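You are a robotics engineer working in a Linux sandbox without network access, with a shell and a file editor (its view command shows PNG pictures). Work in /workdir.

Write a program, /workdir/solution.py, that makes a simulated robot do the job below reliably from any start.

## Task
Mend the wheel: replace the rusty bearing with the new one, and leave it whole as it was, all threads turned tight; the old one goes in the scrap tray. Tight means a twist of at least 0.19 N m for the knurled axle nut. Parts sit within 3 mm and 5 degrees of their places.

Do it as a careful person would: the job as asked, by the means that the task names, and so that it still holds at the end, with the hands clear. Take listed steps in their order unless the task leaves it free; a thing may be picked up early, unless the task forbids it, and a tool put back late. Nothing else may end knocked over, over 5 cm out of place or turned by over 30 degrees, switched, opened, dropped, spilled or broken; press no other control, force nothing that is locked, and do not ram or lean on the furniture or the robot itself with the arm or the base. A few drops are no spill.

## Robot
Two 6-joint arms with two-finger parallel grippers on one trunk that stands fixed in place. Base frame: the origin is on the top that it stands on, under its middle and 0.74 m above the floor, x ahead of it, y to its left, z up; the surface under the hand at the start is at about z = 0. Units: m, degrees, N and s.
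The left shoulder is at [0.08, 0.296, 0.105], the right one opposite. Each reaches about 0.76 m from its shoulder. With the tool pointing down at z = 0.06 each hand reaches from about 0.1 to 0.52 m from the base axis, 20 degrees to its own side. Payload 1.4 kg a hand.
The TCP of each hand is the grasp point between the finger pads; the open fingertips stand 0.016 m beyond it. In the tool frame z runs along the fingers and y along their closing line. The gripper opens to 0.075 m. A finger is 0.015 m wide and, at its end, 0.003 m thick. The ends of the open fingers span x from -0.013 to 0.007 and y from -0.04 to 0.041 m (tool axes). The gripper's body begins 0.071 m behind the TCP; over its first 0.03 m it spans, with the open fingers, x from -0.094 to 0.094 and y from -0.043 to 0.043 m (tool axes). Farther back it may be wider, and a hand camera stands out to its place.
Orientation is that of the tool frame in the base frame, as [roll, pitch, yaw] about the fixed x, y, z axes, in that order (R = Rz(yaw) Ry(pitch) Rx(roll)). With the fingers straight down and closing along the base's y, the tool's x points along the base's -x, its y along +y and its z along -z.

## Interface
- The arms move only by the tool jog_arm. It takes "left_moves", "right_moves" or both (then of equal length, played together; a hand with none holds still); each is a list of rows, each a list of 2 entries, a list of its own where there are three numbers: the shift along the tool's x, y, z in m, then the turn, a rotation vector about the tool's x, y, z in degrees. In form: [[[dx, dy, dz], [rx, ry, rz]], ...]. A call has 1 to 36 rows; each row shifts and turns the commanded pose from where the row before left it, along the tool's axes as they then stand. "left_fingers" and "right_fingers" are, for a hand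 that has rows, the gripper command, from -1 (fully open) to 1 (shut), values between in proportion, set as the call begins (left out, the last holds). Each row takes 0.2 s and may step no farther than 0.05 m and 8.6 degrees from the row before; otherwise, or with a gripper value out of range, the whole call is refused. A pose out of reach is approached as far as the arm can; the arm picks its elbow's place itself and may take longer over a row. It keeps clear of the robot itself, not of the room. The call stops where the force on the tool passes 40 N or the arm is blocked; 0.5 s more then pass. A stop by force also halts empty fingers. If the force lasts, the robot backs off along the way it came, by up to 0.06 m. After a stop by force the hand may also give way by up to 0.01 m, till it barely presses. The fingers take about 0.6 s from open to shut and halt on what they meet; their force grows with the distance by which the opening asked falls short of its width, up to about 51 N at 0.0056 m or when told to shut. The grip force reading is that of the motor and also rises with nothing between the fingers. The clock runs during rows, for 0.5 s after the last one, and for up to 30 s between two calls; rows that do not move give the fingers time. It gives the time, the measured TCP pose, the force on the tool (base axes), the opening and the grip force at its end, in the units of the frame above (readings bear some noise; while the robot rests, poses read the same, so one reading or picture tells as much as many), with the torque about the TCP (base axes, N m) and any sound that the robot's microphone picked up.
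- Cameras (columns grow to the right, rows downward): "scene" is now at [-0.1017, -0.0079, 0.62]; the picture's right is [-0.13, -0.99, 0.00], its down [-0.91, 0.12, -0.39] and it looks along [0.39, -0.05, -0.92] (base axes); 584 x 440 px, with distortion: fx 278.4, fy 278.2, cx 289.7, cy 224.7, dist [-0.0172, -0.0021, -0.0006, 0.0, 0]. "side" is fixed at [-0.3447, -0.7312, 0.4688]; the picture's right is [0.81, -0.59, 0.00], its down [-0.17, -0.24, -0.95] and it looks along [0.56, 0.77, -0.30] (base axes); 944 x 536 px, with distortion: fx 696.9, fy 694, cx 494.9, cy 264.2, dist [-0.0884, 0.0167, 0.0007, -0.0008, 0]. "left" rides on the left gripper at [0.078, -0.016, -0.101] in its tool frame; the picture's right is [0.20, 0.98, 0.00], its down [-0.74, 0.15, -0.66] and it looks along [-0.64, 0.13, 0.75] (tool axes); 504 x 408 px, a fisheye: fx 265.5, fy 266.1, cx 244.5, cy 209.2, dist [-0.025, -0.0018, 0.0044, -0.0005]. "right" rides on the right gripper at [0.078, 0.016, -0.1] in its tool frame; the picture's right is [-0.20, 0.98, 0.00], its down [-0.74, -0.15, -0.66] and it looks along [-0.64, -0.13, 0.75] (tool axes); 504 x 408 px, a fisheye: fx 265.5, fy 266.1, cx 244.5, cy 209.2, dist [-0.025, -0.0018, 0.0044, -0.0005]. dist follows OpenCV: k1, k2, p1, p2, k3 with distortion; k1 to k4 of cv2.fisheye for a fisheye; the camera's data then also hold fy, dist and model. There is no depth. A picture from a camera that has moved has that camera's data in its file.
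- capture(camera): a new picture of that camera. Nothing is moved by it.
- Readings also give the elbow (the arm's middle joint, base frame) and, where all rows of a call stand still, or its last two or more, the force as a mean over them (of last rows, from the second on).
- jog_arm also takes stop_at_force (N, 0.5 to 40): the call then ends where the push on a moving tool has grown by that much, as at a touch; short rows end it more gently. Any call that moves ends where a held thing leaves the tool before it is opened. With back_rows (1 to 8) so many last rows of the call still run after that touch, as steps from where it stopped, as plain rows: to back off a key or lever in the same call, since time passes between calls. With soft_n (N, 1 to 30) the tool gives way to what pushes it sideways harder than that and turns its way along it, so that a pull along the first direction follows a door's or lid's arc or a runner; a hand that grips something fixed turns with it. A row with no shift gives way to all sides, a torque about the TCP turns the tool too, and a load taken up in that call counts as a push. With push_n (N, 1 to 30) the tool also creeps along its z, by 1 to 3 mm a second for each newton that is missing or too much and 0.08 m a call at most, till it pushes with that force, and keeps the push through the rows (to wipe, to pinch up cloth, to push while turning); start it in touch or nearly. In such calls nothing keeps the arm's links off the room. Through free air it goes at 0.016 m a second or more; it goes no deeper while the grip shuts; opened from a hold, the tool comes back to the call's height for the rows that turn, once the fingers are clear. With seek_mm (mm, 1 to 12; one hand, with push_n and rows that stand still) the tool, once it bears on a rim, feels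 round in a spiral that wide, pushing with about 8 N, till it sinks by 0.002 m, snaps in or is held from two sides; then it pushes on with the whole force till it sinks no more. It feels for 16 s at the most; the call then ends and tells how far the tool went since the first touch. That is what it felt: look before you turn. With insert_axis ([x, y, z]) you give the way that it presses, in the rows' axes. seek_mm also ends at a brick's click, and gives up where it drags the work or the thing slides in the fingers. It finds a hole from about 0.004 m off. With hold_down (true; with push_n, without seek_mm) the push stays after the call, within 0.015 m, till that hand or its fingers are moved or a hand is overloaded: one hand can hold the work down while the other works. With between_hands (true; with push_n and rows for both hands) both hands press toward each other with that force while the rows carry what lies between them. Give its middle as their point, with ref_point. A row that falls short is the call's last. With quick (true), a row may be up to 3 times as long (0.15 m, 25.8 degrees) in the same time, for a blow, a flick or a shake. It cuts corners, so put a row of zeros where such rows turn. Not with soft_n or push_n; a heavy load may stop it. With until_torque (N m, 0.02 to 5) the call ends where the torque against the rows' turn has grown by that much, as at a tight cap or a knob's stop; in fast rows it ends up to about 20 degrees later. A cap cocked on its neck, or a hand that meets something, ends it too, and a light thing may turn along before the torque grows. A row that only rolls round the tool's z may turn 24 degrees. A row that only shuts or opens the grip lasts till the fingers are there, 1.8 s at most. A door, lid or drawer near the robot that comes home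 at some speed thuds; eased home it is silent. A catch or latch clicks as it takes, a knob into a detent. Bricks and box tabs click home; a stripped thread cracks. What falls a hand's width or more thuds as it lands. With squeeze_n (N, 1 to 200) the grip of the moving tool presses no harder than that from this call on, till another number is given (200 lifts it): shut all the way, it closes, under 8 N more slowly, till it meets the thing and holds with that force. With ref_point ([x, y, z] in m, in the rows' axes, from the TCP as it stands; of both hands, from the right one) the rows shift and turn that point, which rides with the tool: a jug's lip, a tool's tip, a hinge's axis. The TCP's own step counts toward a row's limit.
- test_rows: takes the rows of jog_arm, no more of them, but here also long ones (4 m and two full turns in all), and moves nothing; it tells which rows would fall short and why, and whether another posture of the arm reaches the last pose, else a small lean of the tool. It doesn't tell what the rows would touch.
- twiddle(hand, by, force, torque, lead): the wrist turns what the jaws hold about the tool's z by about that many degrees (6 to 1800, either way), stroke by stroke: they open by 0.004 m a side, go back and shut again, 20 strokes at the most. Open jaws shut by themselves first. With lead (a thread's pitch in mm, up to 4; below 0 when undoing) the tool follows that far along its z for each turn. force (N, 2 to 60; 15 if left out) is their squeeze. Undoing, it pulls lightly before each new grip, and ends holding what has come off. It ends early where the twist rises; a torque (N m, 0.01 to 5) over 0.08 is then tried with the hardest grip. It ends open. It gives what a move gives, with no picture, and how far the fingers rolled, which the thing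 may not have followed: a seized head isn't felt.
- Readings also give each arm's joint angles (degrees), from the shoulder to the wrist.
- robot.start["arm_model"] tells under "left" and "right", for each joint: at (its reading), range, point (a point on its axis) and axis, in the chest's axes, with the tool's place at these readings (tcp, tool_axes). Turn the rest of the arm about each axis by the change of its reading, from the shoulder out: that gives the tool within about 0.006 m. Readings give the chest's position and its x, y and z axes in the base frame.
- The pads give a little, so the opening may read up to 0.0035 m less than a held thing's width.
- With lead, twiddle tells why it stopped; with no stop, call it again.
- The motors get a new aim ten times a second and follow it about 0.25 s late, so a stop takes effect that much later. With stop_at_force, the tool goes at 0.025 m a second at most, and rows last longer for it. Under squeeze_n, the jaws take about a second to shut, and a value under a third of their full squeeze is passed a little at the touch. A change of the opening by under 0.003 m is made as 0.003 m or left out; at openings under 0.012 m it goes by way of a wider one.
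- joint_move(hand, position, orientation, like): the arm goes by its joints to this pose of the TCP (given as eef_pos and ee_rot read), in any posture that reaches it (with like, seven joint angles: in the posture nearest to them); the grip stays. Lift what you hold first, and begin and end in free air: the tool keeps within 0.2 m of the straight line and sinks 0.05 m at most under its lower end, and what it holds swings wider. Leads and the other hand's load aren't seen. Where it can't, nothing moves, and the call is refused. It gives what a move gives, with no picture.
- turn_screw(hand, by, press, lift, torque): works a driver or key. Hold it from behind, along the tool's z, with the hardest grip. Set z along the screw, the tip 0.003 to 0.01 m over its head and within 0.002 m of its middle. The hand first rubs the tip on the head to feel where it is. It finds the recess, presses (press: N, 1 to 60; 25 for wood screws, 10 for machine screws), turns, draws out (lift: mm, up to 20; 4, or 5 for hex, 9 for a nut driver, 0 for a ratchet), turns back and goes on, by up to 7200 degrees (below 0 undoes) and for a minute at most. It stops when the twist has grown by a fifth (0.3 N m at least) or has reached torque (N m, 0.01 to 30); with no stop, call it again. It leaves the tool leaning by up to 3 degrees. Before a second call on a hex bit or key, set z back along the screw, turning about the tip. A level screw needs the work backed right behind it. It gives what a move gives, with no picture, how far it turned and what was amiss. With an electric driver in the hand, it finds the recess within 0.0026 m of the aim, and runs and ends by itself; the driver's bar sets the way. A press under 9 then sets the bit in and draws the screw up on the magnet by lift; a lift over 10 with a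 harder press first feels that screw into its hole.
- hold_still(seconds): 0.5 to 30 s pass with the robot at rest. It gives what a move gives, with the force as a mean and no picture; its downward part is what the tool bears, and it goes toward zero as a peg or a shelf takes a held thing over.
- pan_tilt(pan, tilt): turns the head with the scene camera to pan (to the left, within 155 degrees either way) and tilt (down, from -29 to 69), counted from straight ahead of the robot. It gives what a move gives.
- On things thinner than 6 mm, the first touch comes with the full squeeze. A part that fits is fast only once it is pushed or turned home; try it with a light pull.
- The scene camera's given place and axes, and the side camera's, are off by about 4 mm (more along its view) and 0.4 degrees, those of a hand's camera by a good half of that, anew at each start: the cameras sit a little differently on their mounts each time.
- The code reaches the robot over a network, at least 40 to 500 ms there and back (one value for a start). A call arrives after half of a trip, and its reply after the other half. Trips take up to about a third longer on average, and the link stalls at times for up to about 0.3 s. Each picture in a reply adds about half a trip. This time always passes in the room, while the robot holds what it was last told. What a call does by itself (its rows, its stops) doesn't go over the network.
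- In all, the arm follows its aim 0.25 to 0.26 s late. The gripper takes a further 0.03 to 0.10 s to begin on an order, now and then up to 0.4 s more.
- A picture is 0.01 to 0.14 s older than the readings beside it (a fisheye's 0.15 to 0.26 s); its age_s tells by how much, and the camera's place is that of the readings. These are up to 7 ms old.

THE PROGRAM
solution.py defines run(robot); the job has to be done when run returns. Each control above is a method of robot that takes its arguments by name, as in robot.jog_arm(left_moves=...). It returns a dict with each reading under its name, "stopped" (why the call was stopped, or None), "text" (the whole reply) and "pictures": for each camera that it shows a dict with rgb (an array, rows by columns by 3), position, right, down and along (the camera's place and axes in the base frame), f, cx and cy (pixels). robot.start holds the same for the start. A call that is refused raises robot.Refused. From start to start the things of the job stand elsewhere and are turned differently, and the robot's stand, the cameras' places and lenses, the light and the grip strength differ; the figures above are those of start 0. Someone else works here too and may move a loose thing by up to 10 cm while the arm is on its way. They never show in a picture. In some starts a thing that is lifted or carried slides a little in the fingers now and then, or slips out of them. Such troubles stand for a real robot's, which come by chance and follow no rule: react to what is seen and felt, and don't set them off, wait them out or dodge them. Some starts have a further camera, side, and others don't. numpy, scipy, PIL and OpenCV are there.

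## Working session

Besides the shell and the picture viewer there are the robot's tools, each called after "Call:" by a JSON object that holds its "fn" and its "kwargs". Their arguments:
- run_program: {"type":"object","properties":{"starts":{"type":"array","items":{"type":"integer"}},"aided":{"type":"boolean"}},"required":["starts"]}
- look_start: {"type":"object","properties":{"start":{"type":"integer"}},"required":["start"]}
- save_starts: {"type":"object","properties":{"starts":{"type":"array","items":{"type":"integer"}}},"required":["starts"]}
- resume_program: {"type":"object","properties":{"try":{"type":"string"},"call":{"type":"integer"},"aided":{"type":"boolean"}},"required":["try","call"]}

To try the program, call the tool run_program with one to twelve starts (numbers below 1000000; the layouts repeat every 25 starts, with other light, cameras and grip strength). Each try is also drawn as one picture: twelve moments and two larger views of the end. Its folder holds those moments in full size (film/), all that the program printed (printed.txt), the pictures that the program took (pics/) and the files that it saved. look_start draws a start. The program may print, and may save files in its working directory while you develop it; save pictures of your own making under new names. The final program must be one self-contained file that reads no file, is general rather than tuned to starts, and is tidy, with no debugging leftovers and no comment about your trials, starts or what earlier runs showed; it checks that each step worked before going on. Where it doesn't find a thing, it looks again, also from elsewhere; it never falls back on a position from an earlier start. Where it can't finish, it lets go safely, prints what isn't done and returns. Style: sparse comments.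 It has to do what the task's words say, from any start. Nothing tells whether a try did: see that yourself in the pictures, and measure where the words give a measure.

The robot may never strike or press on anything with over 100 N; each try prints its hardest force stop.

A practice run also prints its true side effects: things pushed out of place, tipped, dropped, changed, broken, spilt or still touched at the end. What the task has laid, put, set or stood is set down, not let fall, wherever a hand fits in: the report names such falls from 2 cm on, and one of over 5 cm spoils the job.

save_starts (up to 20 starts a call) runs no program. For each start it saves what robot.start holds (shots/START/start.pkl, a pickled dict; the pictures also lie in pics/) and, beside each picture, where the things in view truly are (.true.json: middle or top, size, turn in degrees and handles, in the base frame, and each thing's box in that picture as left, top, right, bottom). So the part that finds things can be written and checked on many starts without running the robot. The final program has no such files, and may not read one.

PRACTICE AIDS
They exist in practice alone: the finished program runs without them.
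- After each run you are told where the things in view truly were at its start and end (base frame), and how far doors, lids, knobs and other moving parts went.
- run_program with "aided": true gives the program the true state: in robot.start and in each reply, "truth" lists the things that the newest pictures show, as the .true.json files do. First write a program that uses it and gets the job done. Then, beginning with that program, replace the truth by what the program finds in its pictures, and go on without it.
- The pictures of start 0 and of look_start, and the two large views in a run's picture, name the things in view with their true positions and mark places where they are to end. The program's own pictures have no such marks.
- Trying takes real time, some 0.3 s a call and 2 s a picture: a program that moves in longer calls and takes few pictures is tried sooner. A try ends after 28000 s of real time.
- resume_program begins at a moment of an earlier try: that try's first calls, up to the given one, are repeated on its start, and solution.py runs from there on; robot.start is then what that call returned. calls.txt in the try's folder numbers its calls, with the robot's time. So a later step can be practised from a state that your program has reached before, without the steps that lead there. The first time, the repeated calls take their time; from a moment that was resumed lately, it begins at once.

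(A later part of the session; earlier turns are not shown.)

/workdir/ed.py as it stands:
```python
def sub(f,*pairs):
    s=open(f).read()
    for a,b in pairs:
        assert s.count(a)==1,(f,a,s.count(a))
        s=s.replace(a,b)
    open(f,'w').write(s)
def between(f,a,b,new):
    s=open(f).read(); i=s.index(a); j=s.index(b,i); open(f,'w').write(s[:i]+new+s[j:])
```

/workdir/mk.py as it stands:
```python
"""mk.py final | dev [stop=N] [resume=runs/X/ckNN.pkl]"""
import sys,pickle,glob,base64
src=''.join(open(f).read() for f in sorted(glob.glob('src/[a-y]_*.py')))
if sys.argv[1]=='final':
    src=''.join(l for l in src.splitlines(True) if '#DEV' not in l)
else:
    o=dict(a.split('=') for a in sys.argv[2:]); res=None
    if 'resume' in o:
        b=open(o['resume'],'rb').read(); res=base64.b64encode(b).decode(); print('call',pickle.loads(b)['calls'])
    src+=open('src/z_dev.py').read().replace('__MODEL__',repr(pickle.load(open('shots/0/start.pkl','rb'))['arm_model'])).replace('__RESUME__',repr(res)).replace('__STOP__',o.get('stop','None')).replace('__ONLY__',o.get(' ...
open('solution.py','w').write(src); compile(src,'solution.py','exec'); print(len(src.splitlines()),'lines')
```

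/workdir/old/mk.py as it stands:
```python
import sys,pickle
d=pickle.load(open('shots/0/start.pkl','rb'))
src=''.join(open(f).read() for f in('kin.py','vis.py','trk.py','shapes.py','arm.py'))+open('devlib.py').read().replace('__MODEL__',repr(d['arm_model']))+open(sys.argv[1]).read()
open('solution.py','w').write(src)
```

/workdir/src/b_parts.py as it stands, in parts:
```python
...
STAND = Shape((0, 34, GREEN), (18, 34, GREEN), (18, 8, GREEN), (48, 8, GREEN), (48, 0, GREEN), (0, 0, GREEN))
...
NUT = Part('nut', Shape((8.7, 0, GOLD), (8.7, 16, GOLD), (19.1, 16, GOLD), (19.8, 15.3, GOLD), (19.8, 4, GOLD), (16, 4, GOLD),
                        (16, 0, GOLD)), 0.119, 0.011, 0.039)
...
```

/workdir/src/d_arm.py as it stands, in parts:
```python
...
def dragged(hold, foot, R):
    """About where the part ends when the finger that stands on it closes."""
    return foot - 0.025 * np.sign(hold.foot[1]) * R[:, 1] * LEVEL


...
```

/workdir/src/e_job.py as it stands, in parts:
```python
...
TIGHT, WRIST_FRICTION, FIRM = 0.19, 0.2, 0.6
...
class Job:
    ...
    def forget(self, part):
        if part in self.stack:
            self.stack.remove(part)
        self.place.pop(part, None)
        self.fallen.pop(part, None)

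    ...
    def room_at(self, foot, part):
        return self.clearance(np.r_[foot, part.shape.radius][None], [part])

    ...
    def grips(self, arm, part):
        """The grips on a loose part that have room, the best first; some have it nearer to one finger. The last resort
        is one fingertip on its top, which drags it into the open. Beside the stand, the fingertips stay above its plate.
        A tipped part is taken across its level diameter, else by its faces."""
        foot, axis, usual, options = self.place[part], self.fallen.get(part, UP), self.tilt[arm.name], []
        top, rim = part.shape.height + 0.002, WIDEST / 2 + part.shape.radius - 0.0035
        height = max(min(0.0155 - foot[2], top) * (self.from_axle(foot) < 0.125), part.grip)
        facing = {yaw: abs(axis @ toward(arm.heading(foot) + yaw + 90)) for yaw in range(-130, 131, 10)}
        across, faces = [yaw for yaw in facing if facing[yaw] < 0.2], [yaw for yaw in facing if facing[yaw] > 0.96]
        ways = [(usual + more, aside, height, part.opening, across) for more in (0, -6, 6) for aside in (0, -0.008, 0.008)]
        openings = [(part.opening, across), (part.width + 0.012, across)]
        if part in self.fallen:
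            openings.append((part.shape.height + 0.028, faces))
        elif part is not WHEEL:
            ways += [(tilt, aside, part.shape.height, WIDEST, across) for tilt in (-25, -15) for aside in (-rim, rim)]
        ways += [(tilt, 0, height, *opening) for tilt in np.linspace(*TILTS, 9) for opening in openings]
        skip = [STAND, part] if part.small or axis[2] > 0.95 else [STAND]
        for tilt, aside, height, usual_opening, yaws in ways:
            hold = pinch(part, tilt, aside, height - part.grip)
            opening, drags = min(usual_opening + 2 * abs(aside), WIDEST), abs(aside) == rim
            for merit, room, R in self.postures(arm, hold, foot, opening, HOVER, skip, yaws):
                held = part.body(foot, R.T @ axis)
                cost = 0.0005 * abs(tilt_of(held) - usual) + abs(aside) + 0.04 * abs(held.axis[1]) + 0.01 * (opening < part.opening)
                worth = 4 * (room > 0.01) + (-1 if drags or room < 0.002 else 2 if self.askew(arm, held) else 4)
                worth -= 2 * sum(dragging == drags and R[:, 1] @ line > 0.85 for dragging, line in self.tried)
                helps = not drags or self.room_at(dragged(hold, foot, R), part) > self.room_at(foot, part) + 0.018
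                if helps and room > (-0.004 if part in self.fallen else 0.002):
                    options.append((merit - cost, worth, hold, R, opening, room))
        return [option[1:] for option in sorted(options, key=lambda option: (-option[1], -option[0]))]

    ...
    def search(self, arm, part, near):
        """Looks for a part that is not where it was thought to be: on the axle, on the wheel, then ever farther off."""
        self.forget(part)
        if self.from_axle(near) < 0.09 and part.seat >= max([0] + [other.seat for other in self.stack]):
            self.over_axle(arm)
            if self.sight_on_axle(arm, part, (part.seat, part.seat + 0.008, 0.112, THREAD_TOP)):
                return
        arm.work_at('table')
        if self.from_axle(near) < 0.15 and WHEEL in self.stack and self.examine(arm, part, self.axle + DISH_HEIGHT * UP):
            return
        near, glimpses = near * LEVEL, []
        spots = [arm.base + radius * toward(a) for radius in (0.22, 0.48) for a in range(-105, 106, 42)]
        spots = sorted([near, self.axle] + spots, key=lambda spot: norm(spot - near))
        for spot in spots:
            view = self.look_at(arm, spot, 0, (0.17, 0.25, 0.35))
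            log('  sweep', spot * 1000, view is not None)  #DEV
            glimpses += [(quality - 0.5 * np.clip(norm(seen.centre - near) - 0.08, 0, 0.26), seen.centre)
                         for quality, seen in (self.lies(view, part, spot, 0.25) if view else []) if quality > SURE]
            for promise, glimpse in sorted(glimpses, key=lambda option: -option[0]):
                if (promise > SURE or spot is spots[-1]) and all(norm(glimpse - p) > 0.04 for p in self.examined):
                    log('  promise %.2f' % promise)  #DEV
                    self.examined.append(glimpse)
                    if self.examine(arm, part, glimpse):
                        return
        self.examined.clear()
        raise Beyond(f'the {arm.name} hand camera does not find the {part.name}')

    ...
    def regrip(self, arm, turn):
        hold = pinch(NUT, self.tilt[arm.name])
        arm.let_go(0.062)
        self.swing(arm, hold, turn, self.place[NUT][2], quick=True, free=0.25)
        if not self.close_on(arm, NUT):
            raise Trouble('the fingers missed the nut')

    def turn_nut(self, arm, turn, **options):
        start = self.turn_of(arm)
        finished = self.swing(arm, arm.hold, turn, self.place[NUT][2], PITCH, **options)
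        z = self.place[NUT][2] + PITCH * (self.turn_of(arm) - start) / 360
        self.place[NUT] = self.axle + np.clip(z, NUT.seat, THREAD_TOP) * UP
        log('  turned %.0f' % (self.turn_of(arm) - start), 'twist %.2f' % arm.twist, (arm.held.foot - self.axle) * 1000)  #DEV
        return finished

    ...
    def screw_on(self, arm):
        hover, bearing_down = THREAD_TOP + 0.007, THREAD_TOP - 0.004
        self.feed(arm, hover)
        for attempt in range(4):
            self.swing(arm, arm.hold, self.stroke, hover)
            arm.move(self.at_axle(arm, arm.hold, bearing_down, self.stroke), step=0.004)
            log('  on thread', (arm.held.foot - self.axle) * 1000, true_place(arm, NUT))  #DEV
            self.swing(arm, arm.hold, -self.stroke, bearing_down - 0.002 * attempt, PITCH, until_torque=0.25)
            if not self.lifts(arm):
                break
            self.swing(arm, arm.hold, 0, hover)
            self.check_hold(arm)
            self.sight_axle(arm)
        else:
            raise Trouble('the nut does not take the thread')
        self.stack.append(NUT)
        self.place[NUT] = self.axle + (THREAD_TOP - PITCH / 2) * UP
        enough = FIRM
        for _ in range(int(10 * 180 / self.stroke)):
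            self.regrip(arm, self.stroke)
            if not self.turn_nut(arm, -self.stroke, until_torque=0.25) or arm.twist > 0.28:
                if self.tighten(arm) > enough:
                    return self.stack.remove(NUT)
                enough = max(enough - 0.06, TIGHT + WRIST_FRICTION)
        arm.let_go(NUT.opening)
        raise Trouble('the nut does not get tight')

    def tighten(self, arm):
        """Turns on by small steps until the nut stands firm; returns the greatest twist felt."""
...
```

```bash
cd /workdir; cp -r src old/src_073; for s in 210 217 220 223; do echo "== $s"; grep -v "  try\|  route\| route " runs/073_start$s/log.txt | grep -B6 -A14 "slipped out" | cut -c1-140; done
```

```text
== 210
 499   fit new bearing q=0.80 [ 0.2 -0.3 -0.1] [-0.2  0.1] pic 49
 501   fit new bearing q=0.91 [0.1 1.7 0.5] [0.1 0.3] pic 50
 504   settle [-0.2  0.2  0.8] [-0.1  0.   0.1]
 504   settle [-0.2  0.2  0.8] [-0.1  0.   0.1]
 505   grip new bearing gap 40.2 57.3 
 508   !! stopped in row 9 (right hand): the held thing left the tool; the commanded pose is now the measured one gap 0.0
new bearing: the new bearing slipped out
 520   sweep [  38.7 -112.9    0. ] True
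 520   promise 0.72
 520   examine [  42.3 -108.    13.5] 
 526    look -25 ['0.84', '0.84'] pic 52
 534    look 25 ['0.86', '0.85'] pic 53
 534    lie 0.84 0.86 score 0.88 lean 2 to -61 [  40.  -108.4   11. ]
 534    lie 0.84 0.86 score 0.88 lean 1 to -59 [  40.  -108.5   11.1]
 534    lie 0.82 0.85 score 0.87 lean 2 to -49 [  40.  -108.5   11. ]
 534    lie 0.69 0.49 score 0.52 lean 31 to -107 [ 37.8 -87.2 -17.9]
 534    lie 0.86 0.83 score 0.88 lean 1 to -95 [  42.5 -107.1   11.3]
 534    lie 0.85 0.83 score 0.87 lean 1 to -88 [  42.4 -107.3   11.6]
 534    lie 0.75 0.53 score 0.54 lean 37 to 99 [ 46.5 -98.2   0.4]
 534    lie 0.68 0.61 score 0.57 lean 27 to 84 [ 46.6 -98.9   1.6]
 534   fit new bearing q=1.00 [ 0.1 -0.4  3.1] [ 0.5 -1. ] pic 54
== 217
 785   fit nut q=0.97 [ 3.  -5.7 -3.8] [-1.3  0.1] pic 72
 788   fit nut q=0.95 [-1.3 -0.5  0.1] [-1.  -0.1] pic 73
 791   settle [-0.9 -0.5 -1.1] [-0.1  0.2  0.1]
 791   settle [-0.9 -0.5 -1.1] [-0.1  0.2  0.1]
 792   grip nut gap 38.2 58.2 
 795   !! stopped in row 6 (left hand): the held thing left the tool; the commanded pose is now the measured one gap 0.0
nut: the nut slipped out
 806   sweep [320.1 443.7   0. ] True
 806   promise 0.94
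 806   examine [321.7 441.6   8.6] 
 810    look -25 ['0.87', '0.86'] pic 75
 815    look 25 ['0.93', '0.91'] pic 76
 815    lie 0.87 0.91 score 0.91 lean 2 to 177 [319.9 443.7   6.2]
 815    lie 0.86 0.89 score 0.90 lean 2 to 164 [319.8 443.6   6.5]
 815    lie 0.86 0.91 score 0.91 lean 2 to 165 [319.8 443.6   6.5]
 815    lie 0.85 0.91 score 0.91 lean 2 to 168 [319.8 443.6   6.5]
 815    lie 0.63 0.55 score 0.50 lean 36 to -146 [321.  444.4   5.5]
 815    lie 0.60 0.44 score 0.44 lean 33 to -179 [320.8 443.7   6.3]
 815    lie 0.52 0.49 score 0.52 lean 178 to -43 [319.7 443.5  10.2]
 815    lie 0.93 0.84 score 0.91 lean 3 to 162 [320.6 440.3   4.8]
 815    lie 0.91 0.84 score 0.90 lean 3 to 161 [320.6 440.3   4.9]
== 220
 671   settle [0.6 1.1 1.4] [ 0.2 -0.2  0.3]
 671   settle [0.6 1.1 1.4] [ 0.2 -0.2  0.3]
 672   grip collar gap 30.2 56.3 
 676   fit hold q=1.00 [ 0.1 -0.5  0.7] [0.4 0.2] pic 66
 678   !! stopped in row 5 (left hand): the held thing left the tool; the commanded pose is now the measured one gap 0.0
 678   gap change 30.2 -> 0.0 38.2
collar: the collar slipped out
 686   sweep [329.5 357.6   0. ] True
 686   promise 0.73
 686   examine [346.8 416.6   9.3] 
 690    look -25 ['0.73', '0.70'] pic 68
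 696    look 25 ['0.74', '0.73'] pic 69
 696    lie 0.73 0.73 score 0.77 lean 2 to 105 [347.3 423.1   7.2]
 696    lie 0.70 0.74 score 0.76 lean 2 to 103 [347.3 423.1   7.2]
 696    lie 0.67 0.52 score 0.47 lean 59 to -164 [346.8 422.8   6.8]
 696    lie 0.58 0.59 score 0.48 lean 55 to -143 [347.9 424.2   4.2]
 696    lie 0.74 0.70 score 0.76 lean 2 to 96 [346.7 422.2   5.9]
 696    lie 0.73 0.70 score 0.75 lean 2 to 96 [346.7 422.2   5.9]
 696    lie 0.68 0.50 score 0.50 lean 63 to -136 [345.  420.9   6.7]
 696    lie 0.67 0.47 score 0.45 lean 62 to -129 [344.9 420.7   7. ]
 696    lie 0.67 0.48 score 0.44 lean 63 to -131 [344.4 420.8   7.7]
== 223
 748   fit collar q=0.81 [ 7.6 -6.4  2.4] [0.7 0.8] pic 64
 751   fit collar q=0.77 [-0.3  0.3  0. ] [0.8 0.6] pic 65
 754   settle [-0.5  0.7 -0.1] [ 0.  -0.2  0.1]
 754   settle [-0.5  0.7 -0.1] [ 0.  -0.2  0.1]
 756   grip collar gap 30.2 57.3 
 760   !! stopped in row 10 (left hand): the held thing left the tool; the commanded pose is now the measured one gap 0.0
collar: the collar slipped out
 771   sweep [243.2 443.2   0. ] True
 771   promise 0.72
 771   examine [238.3 447.5  12.9] 
 776    look -25 ['0.77', '0.75'] pic 67
 782    look 25 ['0.71', '0.66'] pic 68
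 782    lie 0.77 0.66 score 0.75 lean 2 to 68 [237.9 448.6   7.4]
 782    lie 0.75 0.70 score 0.74 lean 3 to 150 [238.  449.2   6.4]
 782    lie 0.71 0.72 score 0.72 lean 4 to 165 [238.1 449.4   6. ]
 782    lie 0.69 0.46 score 0.44 lean 60 to -152 [236.1 447.7   7.7]
 782    lie 0.69 0.50 score 0.47 lean 58 to -150 [236.8 448.6   6.1]
 782    lie 0.59 0.41 score 0.41 lean 41 to 171 [237.9 450.1   5.1]
 782    lie 0.58 0.54 score 0.50 lean 41 to -116 [238.6 449.9   4.5]
 782    lie 0.56 0.63 score 0.52 lean 58 to -125 [237.7 448.    7.3]
 782    lie 0.71 0.75 score 0.74 lean 2 to -64 [238.1 449.8   5.9]
```

```bash
cd /workdir; for s in 213 203; do echo "== $s"; grep "=== step" runs/073_start$s/log.txt | awk '{printf "%s:%s ", $4, $1} END {print ""}'; done; sed -n '/=== step 12/,/=== step 13/p' runs/073_start213/log.txt | grep -v "  try\| route " | cut -c1-140
```

```text
== 213
0:0 1:57 2:96 3:388 4:425 5:465 6:506 7:508 8:509 9:510 10:511 11:514 12:558 13:912 14:919 15:985 16:1048 17:1106 18:1436 19:1484 
== 203
0:0 1:46 2:78 3:329 4:361 5:394 6:428 7:429 8:430 9:431 10:432 11:434 12:472 13:541 14:547 15:604 16:660 17:710 18:1268 19:1308 
 558 === step 12 fitting the new bearing call 262 real 723
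 564   approach [  36. -146.    0.] [ 0.9 -1.  -1.3 -0.7  0.6 -2.6]
 564   chose tilt -5 yaw -20 aside 0 room 7 passing 31 grade 7
 805   fit new bearing q=0.53 [-5.1  6.1 11.7] [ 0.1 -0.9] pic 48
 808   fit new bearing q=0.52 [-1.2  0.7  1. ] [-0.1  0.1] pic 49
 811   settle [-0.3 -0.6  0. ] [-0.   0.1 -0.1]
 811   settle [-0.3 -0.6  0. ] [-0.   0.1 -0.1]
 813   grip new bearing gap 40.8 56.4 
 816   fit hold q=0.44 [-0.6  0.7  0.2] [1.2 0.7] pic 50
 825   fit hold q=0.59 [ 0.6 -0.3  0.1] [0.7 0.9] pic 51
 832   set down [ 391.4 -299.5   -3.9] depth 0.009 
 838   fit new bearing q=0.95 [-1.  -3.1 -4.8] [0.5 0.6] pic 52
 842   approach [ 390.7 -301.6    0. ] [ 0.9 -1.   1.1 -1.4  0.5 -2. ]
 842   chose tilt -25 yaw -80 aside 0 room 28 passing 46 grade 13
 849   fit new bearing q=0.98 [-3.3  0.4 -3.9] [0.2 0.1] pic 53
 853   fit new bearing q=0.92 [ 1.8  2.  -0.1] [0.4 0.3] pic 54
 856   settle [-0.8  0.   1.6] [ 0.  -0.3 -0. ]
 856   settle [-0.8  0.   1.6] [ 0.  -0.3 -0. ]
 858   grip new bearing gap 40.0 56.1 
 861   fit hold q=0.89 [ 1.   0.  -1.2] [-0.3  1.2] pic 55
 874   fit hold q=0.82 [-0.5 -0.1  0.9] [-0.6  1.6] pic 56
 878   settle [ 1.  -1.1 -1.2] [-0.6  0.4 -0.4]
 879   settle [-0.3  0.1 -0.6] [-0.3  0.   0. ]
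 881   feed 136 [  0.5  -0.4 135.3] 
 884   feed 125 [ -0.9   0.2 124.8] 
 886   feed 114 [  0.6   0.2 116.2] 
 888   feed 103 [  0.6  -1.  101.2] 
 890   feed 92 [-0.1 -0.6 90.3] 
 893   feed 72 [ 1.2 -0.7 71.2] 
 895   feed 52 [-0.   0.2 51.1] 
 897   feed 41 [ 1.  -0.1 38.8] 
 899   feed 34 [-0.2  0.8 35.2] 
 908   on axle new bearing q=0.88 [ 1.  -0.6 33.8] seat 34.0 lean 2.0
 912 === step 13 making room call 921 real 1288
```

```bash
cd /workdir; sed -n '/=== step 17/,/=== step 18/p' runs/073_start203/log.txt | grep -v "  try\| route \|settle" | cut -c1-110 | awk '{c[$2]++; if ($2=="tighten") {t=t" "$3"/"$5} else {if (t) print "    tighten" t; t=""; print}}' | head -90; grep postures runs/073_start203/log.txt
```

```text
 710 === step 17 fitting the nut call 410 real 1047
 716   approach [357.3 441.2   0. ] [ 1.6  0.2 -0.2 -1.5  0.  -0.1]
 716   chose tilt 15 yaw 0 aside 0 room 43 passing 37 grade 13
 721   fit nut q=0.93 [ 3.8 -5.2 -4.3] [-0.9 -0.7] pic 70
 723   fit nut q=0.96 [ 0.1 -0.9  0. ] [-1.   0.3] pic 71
 727   grip nut gap 38.1 59.9 
 730   fit hold q=1.00 [-0.  -0.2 -0.9] [-0.5  0.6] pic 72
 736   fit hold q=0.60 [ 2.4 -0.6 -3.4] [1.9 5.3] pic 73
 738   fit axle q=0.56 [ 1.1  0.2 -0.6] [0.4 0.4] pic 74
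 745   feed 135 [ -1.5  -0.8 135.7] 
 746   feed 135 [ -0.2  -0.  134.3] 
 751   on thread [ -0.6   0.8 130. ] 
 760   pull 0.6 twist 0.11 
 767   grip nut gap 38.1 59.9 
 775   turned -150 twist 0.08 [ -1.9  -0.1 126.4]
 782   grip nut gap 38.1 60.3 
 789   turned -150 twist 0.10 [ -2.2  -0.4 125.7]
 796   grip nut gap 38.1 59.6 
 804   turned -150 twist 0.04 [ -2.   -0.4 125.2]
 811   grip nut gap 38.1 59.7 
 819   turned -151 twist 0.00 [ -2.1  -0.5 124.6]
 826   grip nut gap 38.1 60.3 
 834   turned -151 twist 0.08 [ -2.1  -0.5 123.8]
 840   grip nut gap 38.1 59.6 
 847   turned -150 twist 0.09 [ -2.2  -0.3 123.1]
 854   grip nut gap 38.1 60.3 
 856   !! stopped in row 5 (left hand): the torque grew by the amount asked; the commanded pose is now the mea
 856   turned -16 twist -0.14 [  1.3   1.1 123.6]
 862   grip nut gap 38.9 60.3 
    tighten 18.7/-0.13 18.4/0.07 17.1/0.08 15.7/0.12 14.1/0.11 12.6/0.11 10.9/0.09 9.2/0.14 7.7/0.09 6.0/0.12 4.5/0.11 3.1/0.09 1.0/0.11 -0.4/0.14 -1.9/0.12 -3.3/0.10 -5.3/0.13 -6.9/0.09 -8.4/0.09 -9.9/0.15 -11.6/0.11 -13.6/0.09
 906   grip nut gap 38.9 59.9 
 908   !! stopped in row 5 (left hand): the torque grew by the amount asked; the commanded pose is now the mea
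 908   turned -18 twist -0.16 [  1.3   1.3 123.3]
 913   grip nut gap 38.5 59.9 
    tighten 20.8/-0.14 21.4/0.09 19.6/0.10 18.2/0.09 16.6/0.07 15.0/0.08 13.4/0.08 11.6/0.09 10.2/0.09 8.6/0.11 6.9/0.08 5.2/0.08 3.7/0.12 2.2/0.10 0.5/0.10 -0.7/0.16 -2.5/0.09 -4.5/0.11 -6.1/0.13 -7.5/0.08 -9.1/0.09 -10.6/0.13
 957   grip nut gap 38.1 60.5 
 959   !! stopped in row 6 (left hand): the torque grew by the amount asked; the commanded pose is now the mea
 959   turned -19 twist -0.11 [  0.9   1.1 123.4]
 965   grip nut gap 38.9 60.3 
    tighten 18.1/-0.12 17.8/0.08 16.6/0.12 15.0/0.12 13.2/0.12 12.0/0.11 10.2/0.11 8.4/0.13 6.9/0.09 5.6/0.11 3.8/0.07 1.7/0.12 0.4/0.09 -1.2/0.07 -2.6/0.11 -4.5/0.16 -5.9/0.12 -7.4/0.10 -9.2/0.11 -10.7/0.14 -12.1/0.15 -14.0/0.12
1009   grip nut gap 38.9 60.1 
1010   !! stopped in row 5 (left hand): the torque grew by the amount asked; the commanded pose is now the mea
1010   turned -20 twist -0.14 [  0.9   1.4 123.4]
1016   grip nut gap 38.5 60.0 
    tighten 19.8/-0.14 19.7/0.01 18.7/0.11 17.0/0.07 15.5/0.08 13.8/0.11 12.2/0.11 10.6/0.11 9.0/0.11 7.4/0.06 5.8/0.11 4.0/0.09 2.7/0.10 0.8/0.11 -0.9/0.11 -2.3/0.11 -3.8/0.11 -5.2/0.11 -6.9/0.10 -8.6/0.11 -10.5/0.15 -12.2/0.12
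1060   grip nut gap 38.1 60.6 
1063   !! stopped in row 8 (left hand): the torque grew by the amount asked; the commanded pose is now the mea
1063   turned -39 twist -0.08 [  1.    0.4 122.9]
1068   grip nut gap 38.5 60.0 
    tighten 15.6/0.12 14.4/0.07 12.5/0.08 11.0/0.13 9.4/0.08 8.1/0.08 6.4/0.12 4.7/0.07 3.1/0.13 1.4/0.08 -0.3/0.10 -1.7/0.11 -3.4/0.14 -5.0/0.04 -6.8/0.07 -8.2/0.07 -9.9/0.12 -11.5/0.11 -13.0/0.05 -14.7/0.07 -16.4/0.09 -17.9/0.14
1100   grip nut gap 38.9 60.3 
1104   !! stopped in row 10 (left hand): the torque grew by the amount asked; the commanded pose is now the me
1104   turned -48 twist -0.13 [  1.3  -0.4 122.8]
1109   grip nut gap 38.5 60.2 
    tighten 17.5/0.00 17.2/0.08 15.5/0.14 14.5/0.12 12.5/0.13 11.1/0.10 9.1/0.09 7.8/0.11 5.8/0.13 4.7/0.12 2.8/0.13 1.6/0.15 -0.4/0.12 -1.4/0.13 -3.6/0.17 -4.6/0.09 -6.5/0.12 -7.8/0.14 -9.5/0.14 -11.9/0.13 -12.8/0.10 -14.7/0.10
1152   grip nut gap 38.5 60.3 
1162   turned -150 twist 0.06 [ -2.3  -0.5 122.1]
1169   grip nut gap 38.5 59.2 
1178   turned -150 twist 0.12 [ -2.3  -0.8 121.3]
1184   grip nut gap 38.5 59.5 
1192   turned -150 twist 0.09 [ -2.2  -0.7 120.9]
1200   grip nut gap 38.1 60.1 
1209   turned -151 twist 0.10 [ -2.1  -0.8 120.1]
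1216   grip nut gap 38.1 59.8 
1224   turned -151 twist 0.04 [ -2.   -0.6 119.5]
1231   grip nut gap 38.1 59.3 
1233   !! stopped in row 7 (left hand): the torque grew by the amount asked; the commanded pose is now the mea
1233   turned -24 twist -0.37 [  1.2   0.9 119.7]
1238   grip nut gap 38.9 59.9 
    tighten 18.0/-0.05 18.2/0.09 17.7/0.30 16.7/0.29 15.2/0.41 13.7/0.35 12.3/0.42 10.5/0.45 9.0/0.38 7.6/0.44 5.8/0.44 5.0/0.55 4.5/0.80
1266   fit base q=1.00 [-1.9  1.2 -0.4] [-0.6  1.5] pic 75
1266   on axle nut q=0.94 [  0.9  -1.1 119.1] seat 119.0 lean 0.1
1268 === step 18 fitting the cap call 706 real 1720
  15 postures {'left': 13, 'right': -25} 80
  46 postures {'left': 15, 'right': -25} 75
```

```bash
cd /workdir; python3 - <<'E'
from ed import sub
sub('src/e_job.py',
("self.room_at(dragged(hold, foot, R), part) > self.room_at(foot, part) + 0.018","self.room_at(dragged(hold, foot, R), part) > wanted"),
("        skip = [STAND, part] if part.small or axis[2] > 0.95 else [STAND]\n","        skip = [STAND, part] if part.small or axis[2] > 0.95 else [STAND]\n        wanted = min(self.room_at(foot, part) + 0.018, 0.06)\n"),
("""                    if part in self.fallen:
                        self.forget(part)
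                    if put == self.park""","""                    self.forget(part)
                    if put == self.park"""),
("""        enough = FIRM
        for _ in range(int(10 * 180 / self.stroke)):
            self.regrip(arm, self.stroke)
            if not self.turn_nut(arm, -self.stroke, until_torque=0.25) or arm.twist > 0.28:
                if self.tighten(arm) > enough:
                    return self.stack.remove(NUT)
                enough = max(enough - 0.06, TIGHT + WRIST_FRICTION)
""","""        enough, alarm = FIRM, 0.25
        for _ in range(int(14 * 180 / self.stroke)):
            self.regrip(arm, self.stroke)
            if not self.turn_nut(arm, -self.stroke, until_torque=alarm) or arm.twist > 0.28:
                twist = self.tighten(arm)
                if twist > enough:
                    return self.stack.remove(NUT)
                if twist > 0.28:
                    enough = max(enough - 0.06, TIGHT + WRIST_FRICTION)
                else:
                    alarm = min(alarm + 0.05, 0.4)
"""))
E
grep -c "torque grew" runs/073_start*/log.txt runs/053_start*/log.txt | tr '\n' ' '; for f in runs/073_start*/log.txt; do grep tighten $f | tail -1 | cut -c1-60; done; python3 mk.py dev undo=11,12
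```

```text
runs/073_start203/log.txt:7 runs/073_start205/log.txt:1 runs/073_start207/log.txt:1 runs/073_start210/log.txt:1 runs/073_start213/log.txt:1 runs/073_start216/log.txt:1 runs/073_start217/log.txt:1 runs/073_start219/log.txt:1 runs/073_start220/log.txt:1 runs/073_start222/log.txt:1 runs/073_start223/log.txt:1 runs/073_start224/log.txt:1 runs/053_start101/log.txt:1 runs/053_start102/log.txt:1 runs/053_start104/log.txt:1 runs/053_start106/log.txt:1 runs/053_start108/log.txt:1 runs/053_start109/log.txt:1 runs/053_start111/log.txt:1 runs/053_start112/log.txt:1 runs/053_start114/log.txt:1 runs/053_start115/log.txt:1 runs/053_start120/log.txt:1 runs/053_start121/log.txt:1 1260   tighten 4.5 twist 0.80 
1108   tighten 6.4 twist 0.70 
1076   tighten 7.8 twist 0.65 
1062   tighten 6.5 twist 0.67 
1427   tighten 4.6 twist 0.82 
1020   tighten 10.7 twist 0.65 
1107   tighten 5.1 twist 0.61 
 996   tighten 14.8 twist 0.61 
 974   tighten 14.8 twist 0.62 
1052   tighten 13.3 twist 0.72 
1119   tighten 7.3 twist 0.65 
 920   tighten 7.5 twist 0.79 
1836 lines
```

```bash
cd /workdir; python3 mk.py dev undo=11,12 stop=14
```

```text
1836 lines
```

Call:
{"fn": "run_program", "kwargs": {"starts": [226,229,231,233,234,236,237,241], "aided": true}}

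```text
start 226: the program ran to its end; ended at 782 s after 402 calls; force stops 0; side effects: none; picture: runs/074_start226/film.png
truly, at the start (base frame, m): bearing middle [0.114, -0.097, 0.008], turned 160.0 degrees; sack truck wheel middle [0.165, 0.05, 0.071], turned -90.0 degrees; bearing middle [0.165, 0.05, 0.1], turned -90.0 degrees; spacer collar middle [0.165, 0.05, 0.113], turned -90.0 degrees; knurled axle nut middle [0.165, 0.05, 0.127], turned -90.0 degrees; hub cap middle [0.165, 0.05, 0.144], turned -90.0 degrees; scrap tray inside top [0.26, -0.22, 0.004], turned -90.0 degrees; scrap tray middle [0.26, -0.22, 0.018], turned -90.0 degrees; leaflet middle [0.448, 0.114, 0.133], turned -80.0 degrees; deadbolt middle [0.665, -0.01, 0.01], turned -11.0 degrees
truly, at the end (base frame, m): bearing middle [0.165, 0.05, 0.042], turned 98.0 degrees; sack truck wheel middle [0.158, 0.513, 0.028], turned 49.0 degrees; bearing middle [0.307, 0.562, 0.008], turned 28.0 degrees; spacer collar middle [0.301, 0.478, 0.005], turned 17.0 degrees; knurled axle nut middle [0.367, 0.425, 0.008], turned 28.0 degrees; hub cap middle [0.287, 0.389, 0.009], turned 4.0 degrees; rusty bearing middle [0.262, -0.22, 0.012], turned -145.0 degrees; scrap tray inside top [0.26, -0.22, 0.004], turned -90.0 degrees; scrap tray middle [0.26, -0.22, 0.018], turned -90.0 degrees; bolt keep middle [0.315, 0.75, 0.012], turned -86.0 degrees
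truly, parts that move: way bar (green end pushed in: it drives in; red: o slides from -5 (shut) to 5 (open) mm: 5 at the start, 5 to 5 on the way, 5 at the end; electric cross screwdriver shaft turns from 0 (shut) to 360 (open) degrees: -0 at the start, -0 to -0 on the way, -0 at the end
rusty bearing: the rusty bearing slipped out
rusty bearing: test drop
new bearing: test drop
The wheel is mended.

start 229: the program ran to its end; ended at 1204 s after 600 calls; force stops 0; side effects: none; picture: runs/074_start229/film.png
truly, at the start (base frame, m): bearing middle [0.198, -0.062, 0.008], turned 34.0 degrees; sack truck wheel middle [0.165, 0.05, 0.071], turned -90.0 degrees; bearing middle [0.165, 0.05, 0.1], turned -90.0 degrees; spacer collar middle [0.165, 0.05, 0.113], turned -90.0 degrees; knurled axle nut middle [0.165, 0.05, 0.127], turned -90.0 degrees; hub cap middle [0.165, 0.05, 0.144], turned -90.0 degrees; scrap tray inside top [0.26, -0.22, 0.004], turned -90.0 degrees; scrap tray middle [0.26, -0.22, 0.018], turned -90.0 degrees; leaflet middle [0.443, 0.101, 0.133], turned -77.0 degrees; deadbolt middle [0.665, -0.01, 0.01], turned -11.0 degrees
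truly, at the end (base frame, m): bearing middle [0.198, -0.063, 0.008], turned 33.0 degrees; sack truck wheel middle [0.1, 0.54, 0.028], turned 53.0 degrees; bearing middle [0.254, 0.529, 0.008], turned 22.0 degrees; spacer collar middle [0.356, 0.5, 0.005], turned 8.0 degrees; knurled axle nut middle [0.256, 0.435, 0.008], turned 20.0 degrees; hub cap middle [0.332, 0.42, 0.009], turned -3.0 degrees; rusty bearing middle [0.285, -0.219, 0.024], turned -174.0 degrees; scrap tray inside top [0.26, -0.22, 0.004], turned -90.0 degrees; scrap tray middle [0.26, -0.22, 0.018], turned -90.0 degrees; bolt keep middle [0.315, 0.75, 0.012], turned -86.0 degrees
truly, parts that move: electric cross screwdriver shaft turns from 0 (shut) to 360 (open) degrees: -0 at the start, -0 to -0 on the way, -0 at the end; way bar (green end pushed in: it drives in; red: o slides from -5 (shut) to 5 (open) mm: 5 at the start, 5 to 5 on the way, 5 at the end
ht hand camera does not find the rusty bearing
rusty bearing: the left hand camera does not find the rusty bearing
rusty bearing: the right hand camera does not find the rusty bearing
rusty bearing: the left hand camera does not find the rusty bearing
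the rusty bearing could not be put in its place
Not done: scrapping the rusty bearing, fitting the new bearing, making room, fitting the wheel, fitt

start 231: the program ran to its end; ended at 698 s after 393 calls; force stops 0; side effects: none; picture: runs/074_start231/film.png
truly, at the start (base frame, m): bearing middle [0.245, -0.038, 0.008], turned -126.0 degrees; sack truck wheel middle [0.165, 0.05, 0.071], turned -90.0 degrees; bearing middle [0.165, 0.05, 0.1], turned -90.0 degrees; spacer collar middle [0.165, 0.05, 0.113], turned -90.0 degrees; knurled axle nut middle [0.165, 0.05, 0.127], turned -90.0 degrees; hub cap middle [0.165, 0.05, 0.144], turned -90.0 degrees; scrap tray inside top [0.26, -0.22, 0.004], turned -90.0 degrees; scrap tray middle [0.26, -0.22, 0.018], turned -90.0 degrees; leaflet middle [0.459, 0.046, 0.133], turned -94.0 degrees; deadbolt middle [0.665, -0.01, 0.01], turned -11.0 degrees
truly, at the end (base frame, m): bearing middle [0.165, 0.05, 0.042], turned -94.0 degrees; sack truck wheel middle [0.232, 0.576, 0.028], turned 39.0 degrees; bearing middle [0.224, 0.426, 0.008], turned 20.0 degrees; spacer collar middle [0.308, 0.462, 0.005], turned 13.0 degrees; knurled axle nut middle [0.37, 0.405, 0.008], turned 19.0 degrees; hub cap middle [0.288, 0.375, 0.009], turned -1.0 degrees; rusty bearing middle [0.262, -0.216, 0.012], turned 66.0 degrees; scrap tray inside top [0.26, -0.22, 0.004], turned -90.0 degrees; scrap tray middle [0.26, -0.22, 0.018], turned -90.0 degrees; bolt keep middle [0.315, 0.75, 0.012], turned -86.0 degrees; leaflet middle [0.459, 0.046, 0.133], turned -94.0 degrees
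truly, parts that move: way bar (green end pushed in: it drives in; red: o slides from -5 (shut) to 5 (open) mm: 5 at the start, 5 to 5 on the way, 5 at the end; electric cross screwdriver shaft turns from 0 (shut) to 360 (open) degrees: -0 at the start, -0 to -0 on the way, -0 at the end
rusty bearing: test drop
new bearing: test drop
new bearing: there is no room to set the new bearing down
The wheel is mended.

start 233: the program ran to its end; ended at 760 s after 450 calls; force stops 0; side effects: none; picture: runs/074_start233/film.png
truly, at the start (base frame, m): bearing middle [0.158, -0.128, 0.008], turned 120.0 degrees; sack truck wheel middle [0.165, 0.05, 0.071], turned -90.0 degrees; bearing middle [0.165, 0.05, 0.1], turned -90.0 degrees; spacer collar middle [0.165, 0.05, 0.113], turned -90.0 degrees; knurled axle nut middle [0.165, 0.05, 0.127], turned -90.0 degrees; hub cap middle [0.165, 0.05, 0.144], turned -90.0 degrees; scrap tray inside top [0.26, -0.22, 0.004], turned -90.0 degrees; scrap tray middle [0.26, -0.22, 0.018], turned -90.0 degrees; leaflet middle [0.474, 0.08, 0.133], turned -96.0 degrees; deadbolt middle [0.665, -0.01, 0.01], turned -11.0 degrees
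truly, at the end (base frame, m): bearing middle [0.165, 0.05, 0.042], turned -121.0 degrees; sack truck wheel middle [0.154, 0.516, 0.028], turned 41.0 degrees; bearing middle [0.309, 0.555, 0.008], turned 22.0 degrees; spacer collar middle [0.299, 0.471, 0.005], turned 12.0 degrees; knurled axle nut middle [0.361, 0.412, 0.008], turned 0.0 degrees; hub cap middle [0.278, 0.382, 0.009], turned -3.0 degrees; rusty bearing middle [0.256, -0.223, 0.012], turned -23.0 degrees; scrap tray inside top [0.26, -0.22, 0.004], turned -90.0 degrees; scrap tray middle [0.26, -0.22, 0.018], turned -90.0 degrees; bolt keep middle [0.315, 0.75, 0.012], turned -86.0 degrees; leaflet middle [0.474, 0.08, 0.133], turned -96.0 degrees
truly, parts that move: way bar (green end pushed in: it drives in; red: o slides from -5 (shut) to 5 (open) mm: 5 at the start, 5 to 5 on the way, 5 at the end; electric cross screwdriver shaft turns from 0 (shut) to 360 (open) degrees: -0 at the start, -0 to -0 on the way, -0 at the end
rusty bearing: test drop
new bearing: test drop
The wheel is mended.

start 234: the program ran to its end; ended at 1226 s after 637 calls; force stops 0; side effects: none; picture: runs/074_start234/film.png
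truly, at the start (base frame, m): bearing middle [0.169, -0.07, 0.008], turned -69.0 degrees; sack truck wheel middle [0.165, 0.05, 0.071], turned -90.0 degrees; bearing middle [0.165, 0.05, 0.1], turned -90.0 degrees; spacer collar middle [0.165, 0.05, 0.113], turned -90.0 degrees; knurled axle nut middle [0.165, 0.05, 0.127], turned -90.0 degrees; hub cap middle [0.165, 0.05, 0.144], turned -90.0 degrees; scrap tray inside top [0.26, -0.22, 0.004], turned -90.0 degrees; scrap tray middle [0.26, -0.22, 0.018], turned -90.0 degrees; leaflet middle [0.436, 0.118, 0.133], turned -84.0 degrees; deadbolt middle [0.665, -0.01, 0.01], turned -11.0 degrees
truly, at the end (base frame, m): bearing middle [0.169, -0.07, 0.008], turned -69.0 degrees; sack truck wheel middle [0.159, 0.522, 0.028], turned 48.0 degrees; bearing middle [0.308, 0.569, 0.008], turned 28.0 degrees; spacer collar middle [0.302, 0.484, 0.005], turned 18.0 degrees; knurled axle nut middle [0.369, 0.431, 0.008], turned 25.0 degrees; hub cap middle [0.288, 0.395, 0.009], turned 3.0 degrees; rusty bearing middle [0.182, -0.128, 0.008], turned -122.0 degrees; scrap tray inside top [0.255, -0.225, 0.004], turned -87.0 degrees; scrap tray middle [0.255, -0.225, 0.018], turned -87.0 degrees; bolt keep middle [0.315, 0.75, 0.012], turned -86.0 degrees
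truly, parts that move: way bar (green end pushed in: it drives in; red: o slides from -5 (shut) to 5 (open) mm: 5 at the start, 5 to 5 on the way, 5 at the end; electric cross screwdriver shaft turns from 0 (shut) to 360 (open) degrees: -0 at the start, -0 to -0 on the way, -0 at the end
d the rusty bearing
the right arm fell short
rusty bearing: the right hand camera does not find the rusty bearing
rusty bearing: the right hand camera does not find the rusty bearing
rusty bearing: the right hand camera does not find the rusty bearing
the rusty bearing could not be put in its place
Not done: scrapping the rusty bearing, fitting the new bearing, making room, fitting the wheel, fitt

start 236: the program ran to its end; ended at 967 s after 511 calls; force stops 1, the hardest at 40 N; side effects: rusty bearing was dropped, not set down; picture: runs/074_start236/film.png
truly, at the start (base frame, m): bearing middle [0.249, -0.055, 0.008], turned -153.0 degrees; sack truck wheel middle [0.165, 0.05, 0.071], turned -90.0 degrees; bearing middle [0.165, 0.05, 0.1], turned -90.0 degrees; spacer collar middle [0.165, 0.05, 0.113], turned -90.0 degrees; knurled axle nut middle [0.165, 0.05, 0.127], turned -90.0 degrees; hub cap middle [0.165, 0.05, 0.144], turned -90.0 degrees; scrap tray inside top [0.26, -0.22, 0.004], turned -90.0 degrees; scrap tray middle [0.26, -0.22, 0.018], turned -90.0 degrees; leaflet middle [0.429, 0.111, 0.133], turned -99.0 degrees; deadbolt middle [0.665, -0.01, 0.01], turned -11.0 degrees
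truly, at the end (base frame, m): bearing middle [0.249, -0.055, 0.008], turned -153.0 degrees; sack truck wheel middle [0.185, 0.606, 0.028], turned 43.0 degrees; bearing middle [0.301, 0.521, 0.008], turned 29.0 degrees; spacer collar middle [0.231, 0.458, 0.005], turned 18.0 degrees; knurled axle nut middle [0.344, 0.446, 0.008], turned 1.0 degrees; hub cap middle [0.276, 0.389, 0.009], turned -2.0 degrees; rusty bearing middle [0.419, -0.115, 0.01], turned -38.0 degrees; scrap tray inside top [0.259, -0.22, 0.004], turned -90.0 degrees; scrap tray middle [0.259, -0.22, 0.018], turned -90.0 degrees; bolt keep middle [0.315, 0.75, 0.012], turned -86.0 degrees
truly, parts that move: way bar (green end pushed in: it drives in; red: o slides from -5 (shut) to 5 (open) mm: 5 at the start, 5 to 5 on the way, 5 at the end; electric cross screwdriver shaft turns from 0 (shut) to 360 (open) degrees: -0 at the start, -0 to -0 on the way, -0 at the end
aring: the right hand cannot get to the rusty bearing
rusty bearing: the left hand camera does not find the rusty bearing
rusty bearing: the right hand cannot get to the rusty bearing
rusty bearing: the left hand camera does not find the rusty bearing
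the rusty bearing could not be put in its place
Not done: scrapping the rusty bearing, fitting the new bearing, making room, fitting the wheel, fitt

start 237: the program ran to its end; ended at 597 s after 370 calls; force stops 0; side effects: rusty bearing was dropped, not set down; picture: runs/074_start237/film.png
truly, at the start (base frame, m): bearing middle [0.274, -0.05, 0.008], turned 133.0 degrees; sack truck wheel middle [0.165, 0.1, 0.071], turned -90.0 degrees; bearing middle [0.165, 0.1, 0.1], turned -90.0 degrees; spacer collar middle [0.165, 0.1, 0.113], turned -90.0 degrees; knurled axle nut middle [0.165, 0.1, 0.127], turned -90.0 degrees; hub cap middle [0.165, 0.1, 0.144], turned -90.0 degrees; scrap tray inside top [0.26, -0.17, 0.004], turned -90.0 degrees; leaflet middle [0.444, 0.143, 0.133], turned -88.0 degrees; scrap tray middle [0.26, -0.17, 0.018], turned -90.0 degrees
truly, at the end (base frame, m): bearing middle [0.165, 0.1, 0.042], turned -27.0 degrees; sack truck wheel middle [0.156, 0.524, 0.028], turned 41.0 degrees; bearing middle [0.304, 0.568, 0.008], turned 21.0 degrees; spacer collar middle [0.3, 0.485, 0.005], turned 11.0 degrees; knurled axle nut middle [0.38, 0.469, 0.008], turned -37.0 degrees; hub cap middle [0.277, 0.412, 0.009], turned 2.0 degrees; rusty bearing middle [0.264, -0.15, 0.012], turned -104.0 degrees; scrap tray inside top [0.26, -0.17, 0.004], turned -90.0 degrees; scrap tray middle [0.26, -0.17, 0.018], turned -90.0 degrees; bolt keep middle [0.315, 0.8, 0.012], turned -86.0 degrees; leaflet middle [0.444, 0.143, 0.133], turned -88.0 degrees
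truly, parts that move: way bar (green end pushed in: it drives in; red: o slides from -5 (shut) to 5 (open) mm: 5 at the start, 5 to 5 on the way, 5 at the end; electric cross screwdriver shaft turns from 0 (shut) to 360 (open) degrees: -0 at the start, -0 to -0 on the way, -0 at the end
rusty bearing: test drop
new bearing: test drop
The wheel is mended.

start 241: the program ran to its end; ended at 762 s after 432 calls; force stops 0; side effects: none; picture: runs/074_start241/film.png
truly, at the start (base frame, m): bearing middle [0.018, -0.125, 0.008], turned 39.0 degrees; sack truck wheel middle [0.165, 0.05, 0.071], turned -90.0 degrees; bearing middle [0.165, 0.05, 0.1], turned -90.0 degrees; spacer collar middle [0.165, 0.05, 0.113], turned -90.0 degrees; knurled axle nut middle [0.165, 0.05, 0.127], turned -90.0 degrees; hub cap middle [0.165, 0.05, 0.144], turned -90.0 degrees; scrap tray inside top [0.19, -0.098, 0.004], turned -89.0 degrees; leaflet middle [0.418, 0.129, 0.133], turned -86.0 degrees; scrap tray middle [0.19, -0.098, 0.018], turned -89.0 degrees; deadbolt middle [0.665, -0.01, 0.01], turned -11.0 degrees
truly, at the end (base frame, m): bearing middle [0.165, 0.05, 0.042], turned -91.0 degrees; sack truck wheel middle [0.131, 0.516, 0.028], turned 48.0 degrees; bearing middle [0.275, 0.571, 0.008], turned 28.0 degrees; spacer collar middle [0.275, 0.49, 0.005], turned 18.0 degrees; knurled axle nut middle [0.251, 0.415, 0.008], turned 10.0 degrees; hub cap middle [0.344, 0.44, 0.009], turned 2.0 degrees; rusty bearing middle [0.205, -0.108, 0.012], turned 100.0 degrees; scrap tray inside top [0.206, -0.117, 0.004], turned -90.0 degrees; scrap tray middle [0.206, -0.117, 0.018], turned -90.0 degrees; bolt keep middle [0.315, 0.75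, 0.012], turned -86.0 degrees
truly, parts that move: way bar (green end pushed in: it drives in; red: o slides from -5 (shut) to 5 (open) mm: 5 at the start, 5 to 5 on the way, 5 at the end; electric cross screwdriver shaft turns from 0 (shut) to 360 (open) degrees: -0 at the start, -0 to -0 on the way, -0 at the end
rusty bearing: test drop
new bearing: test drop
The wheel is mended.
```

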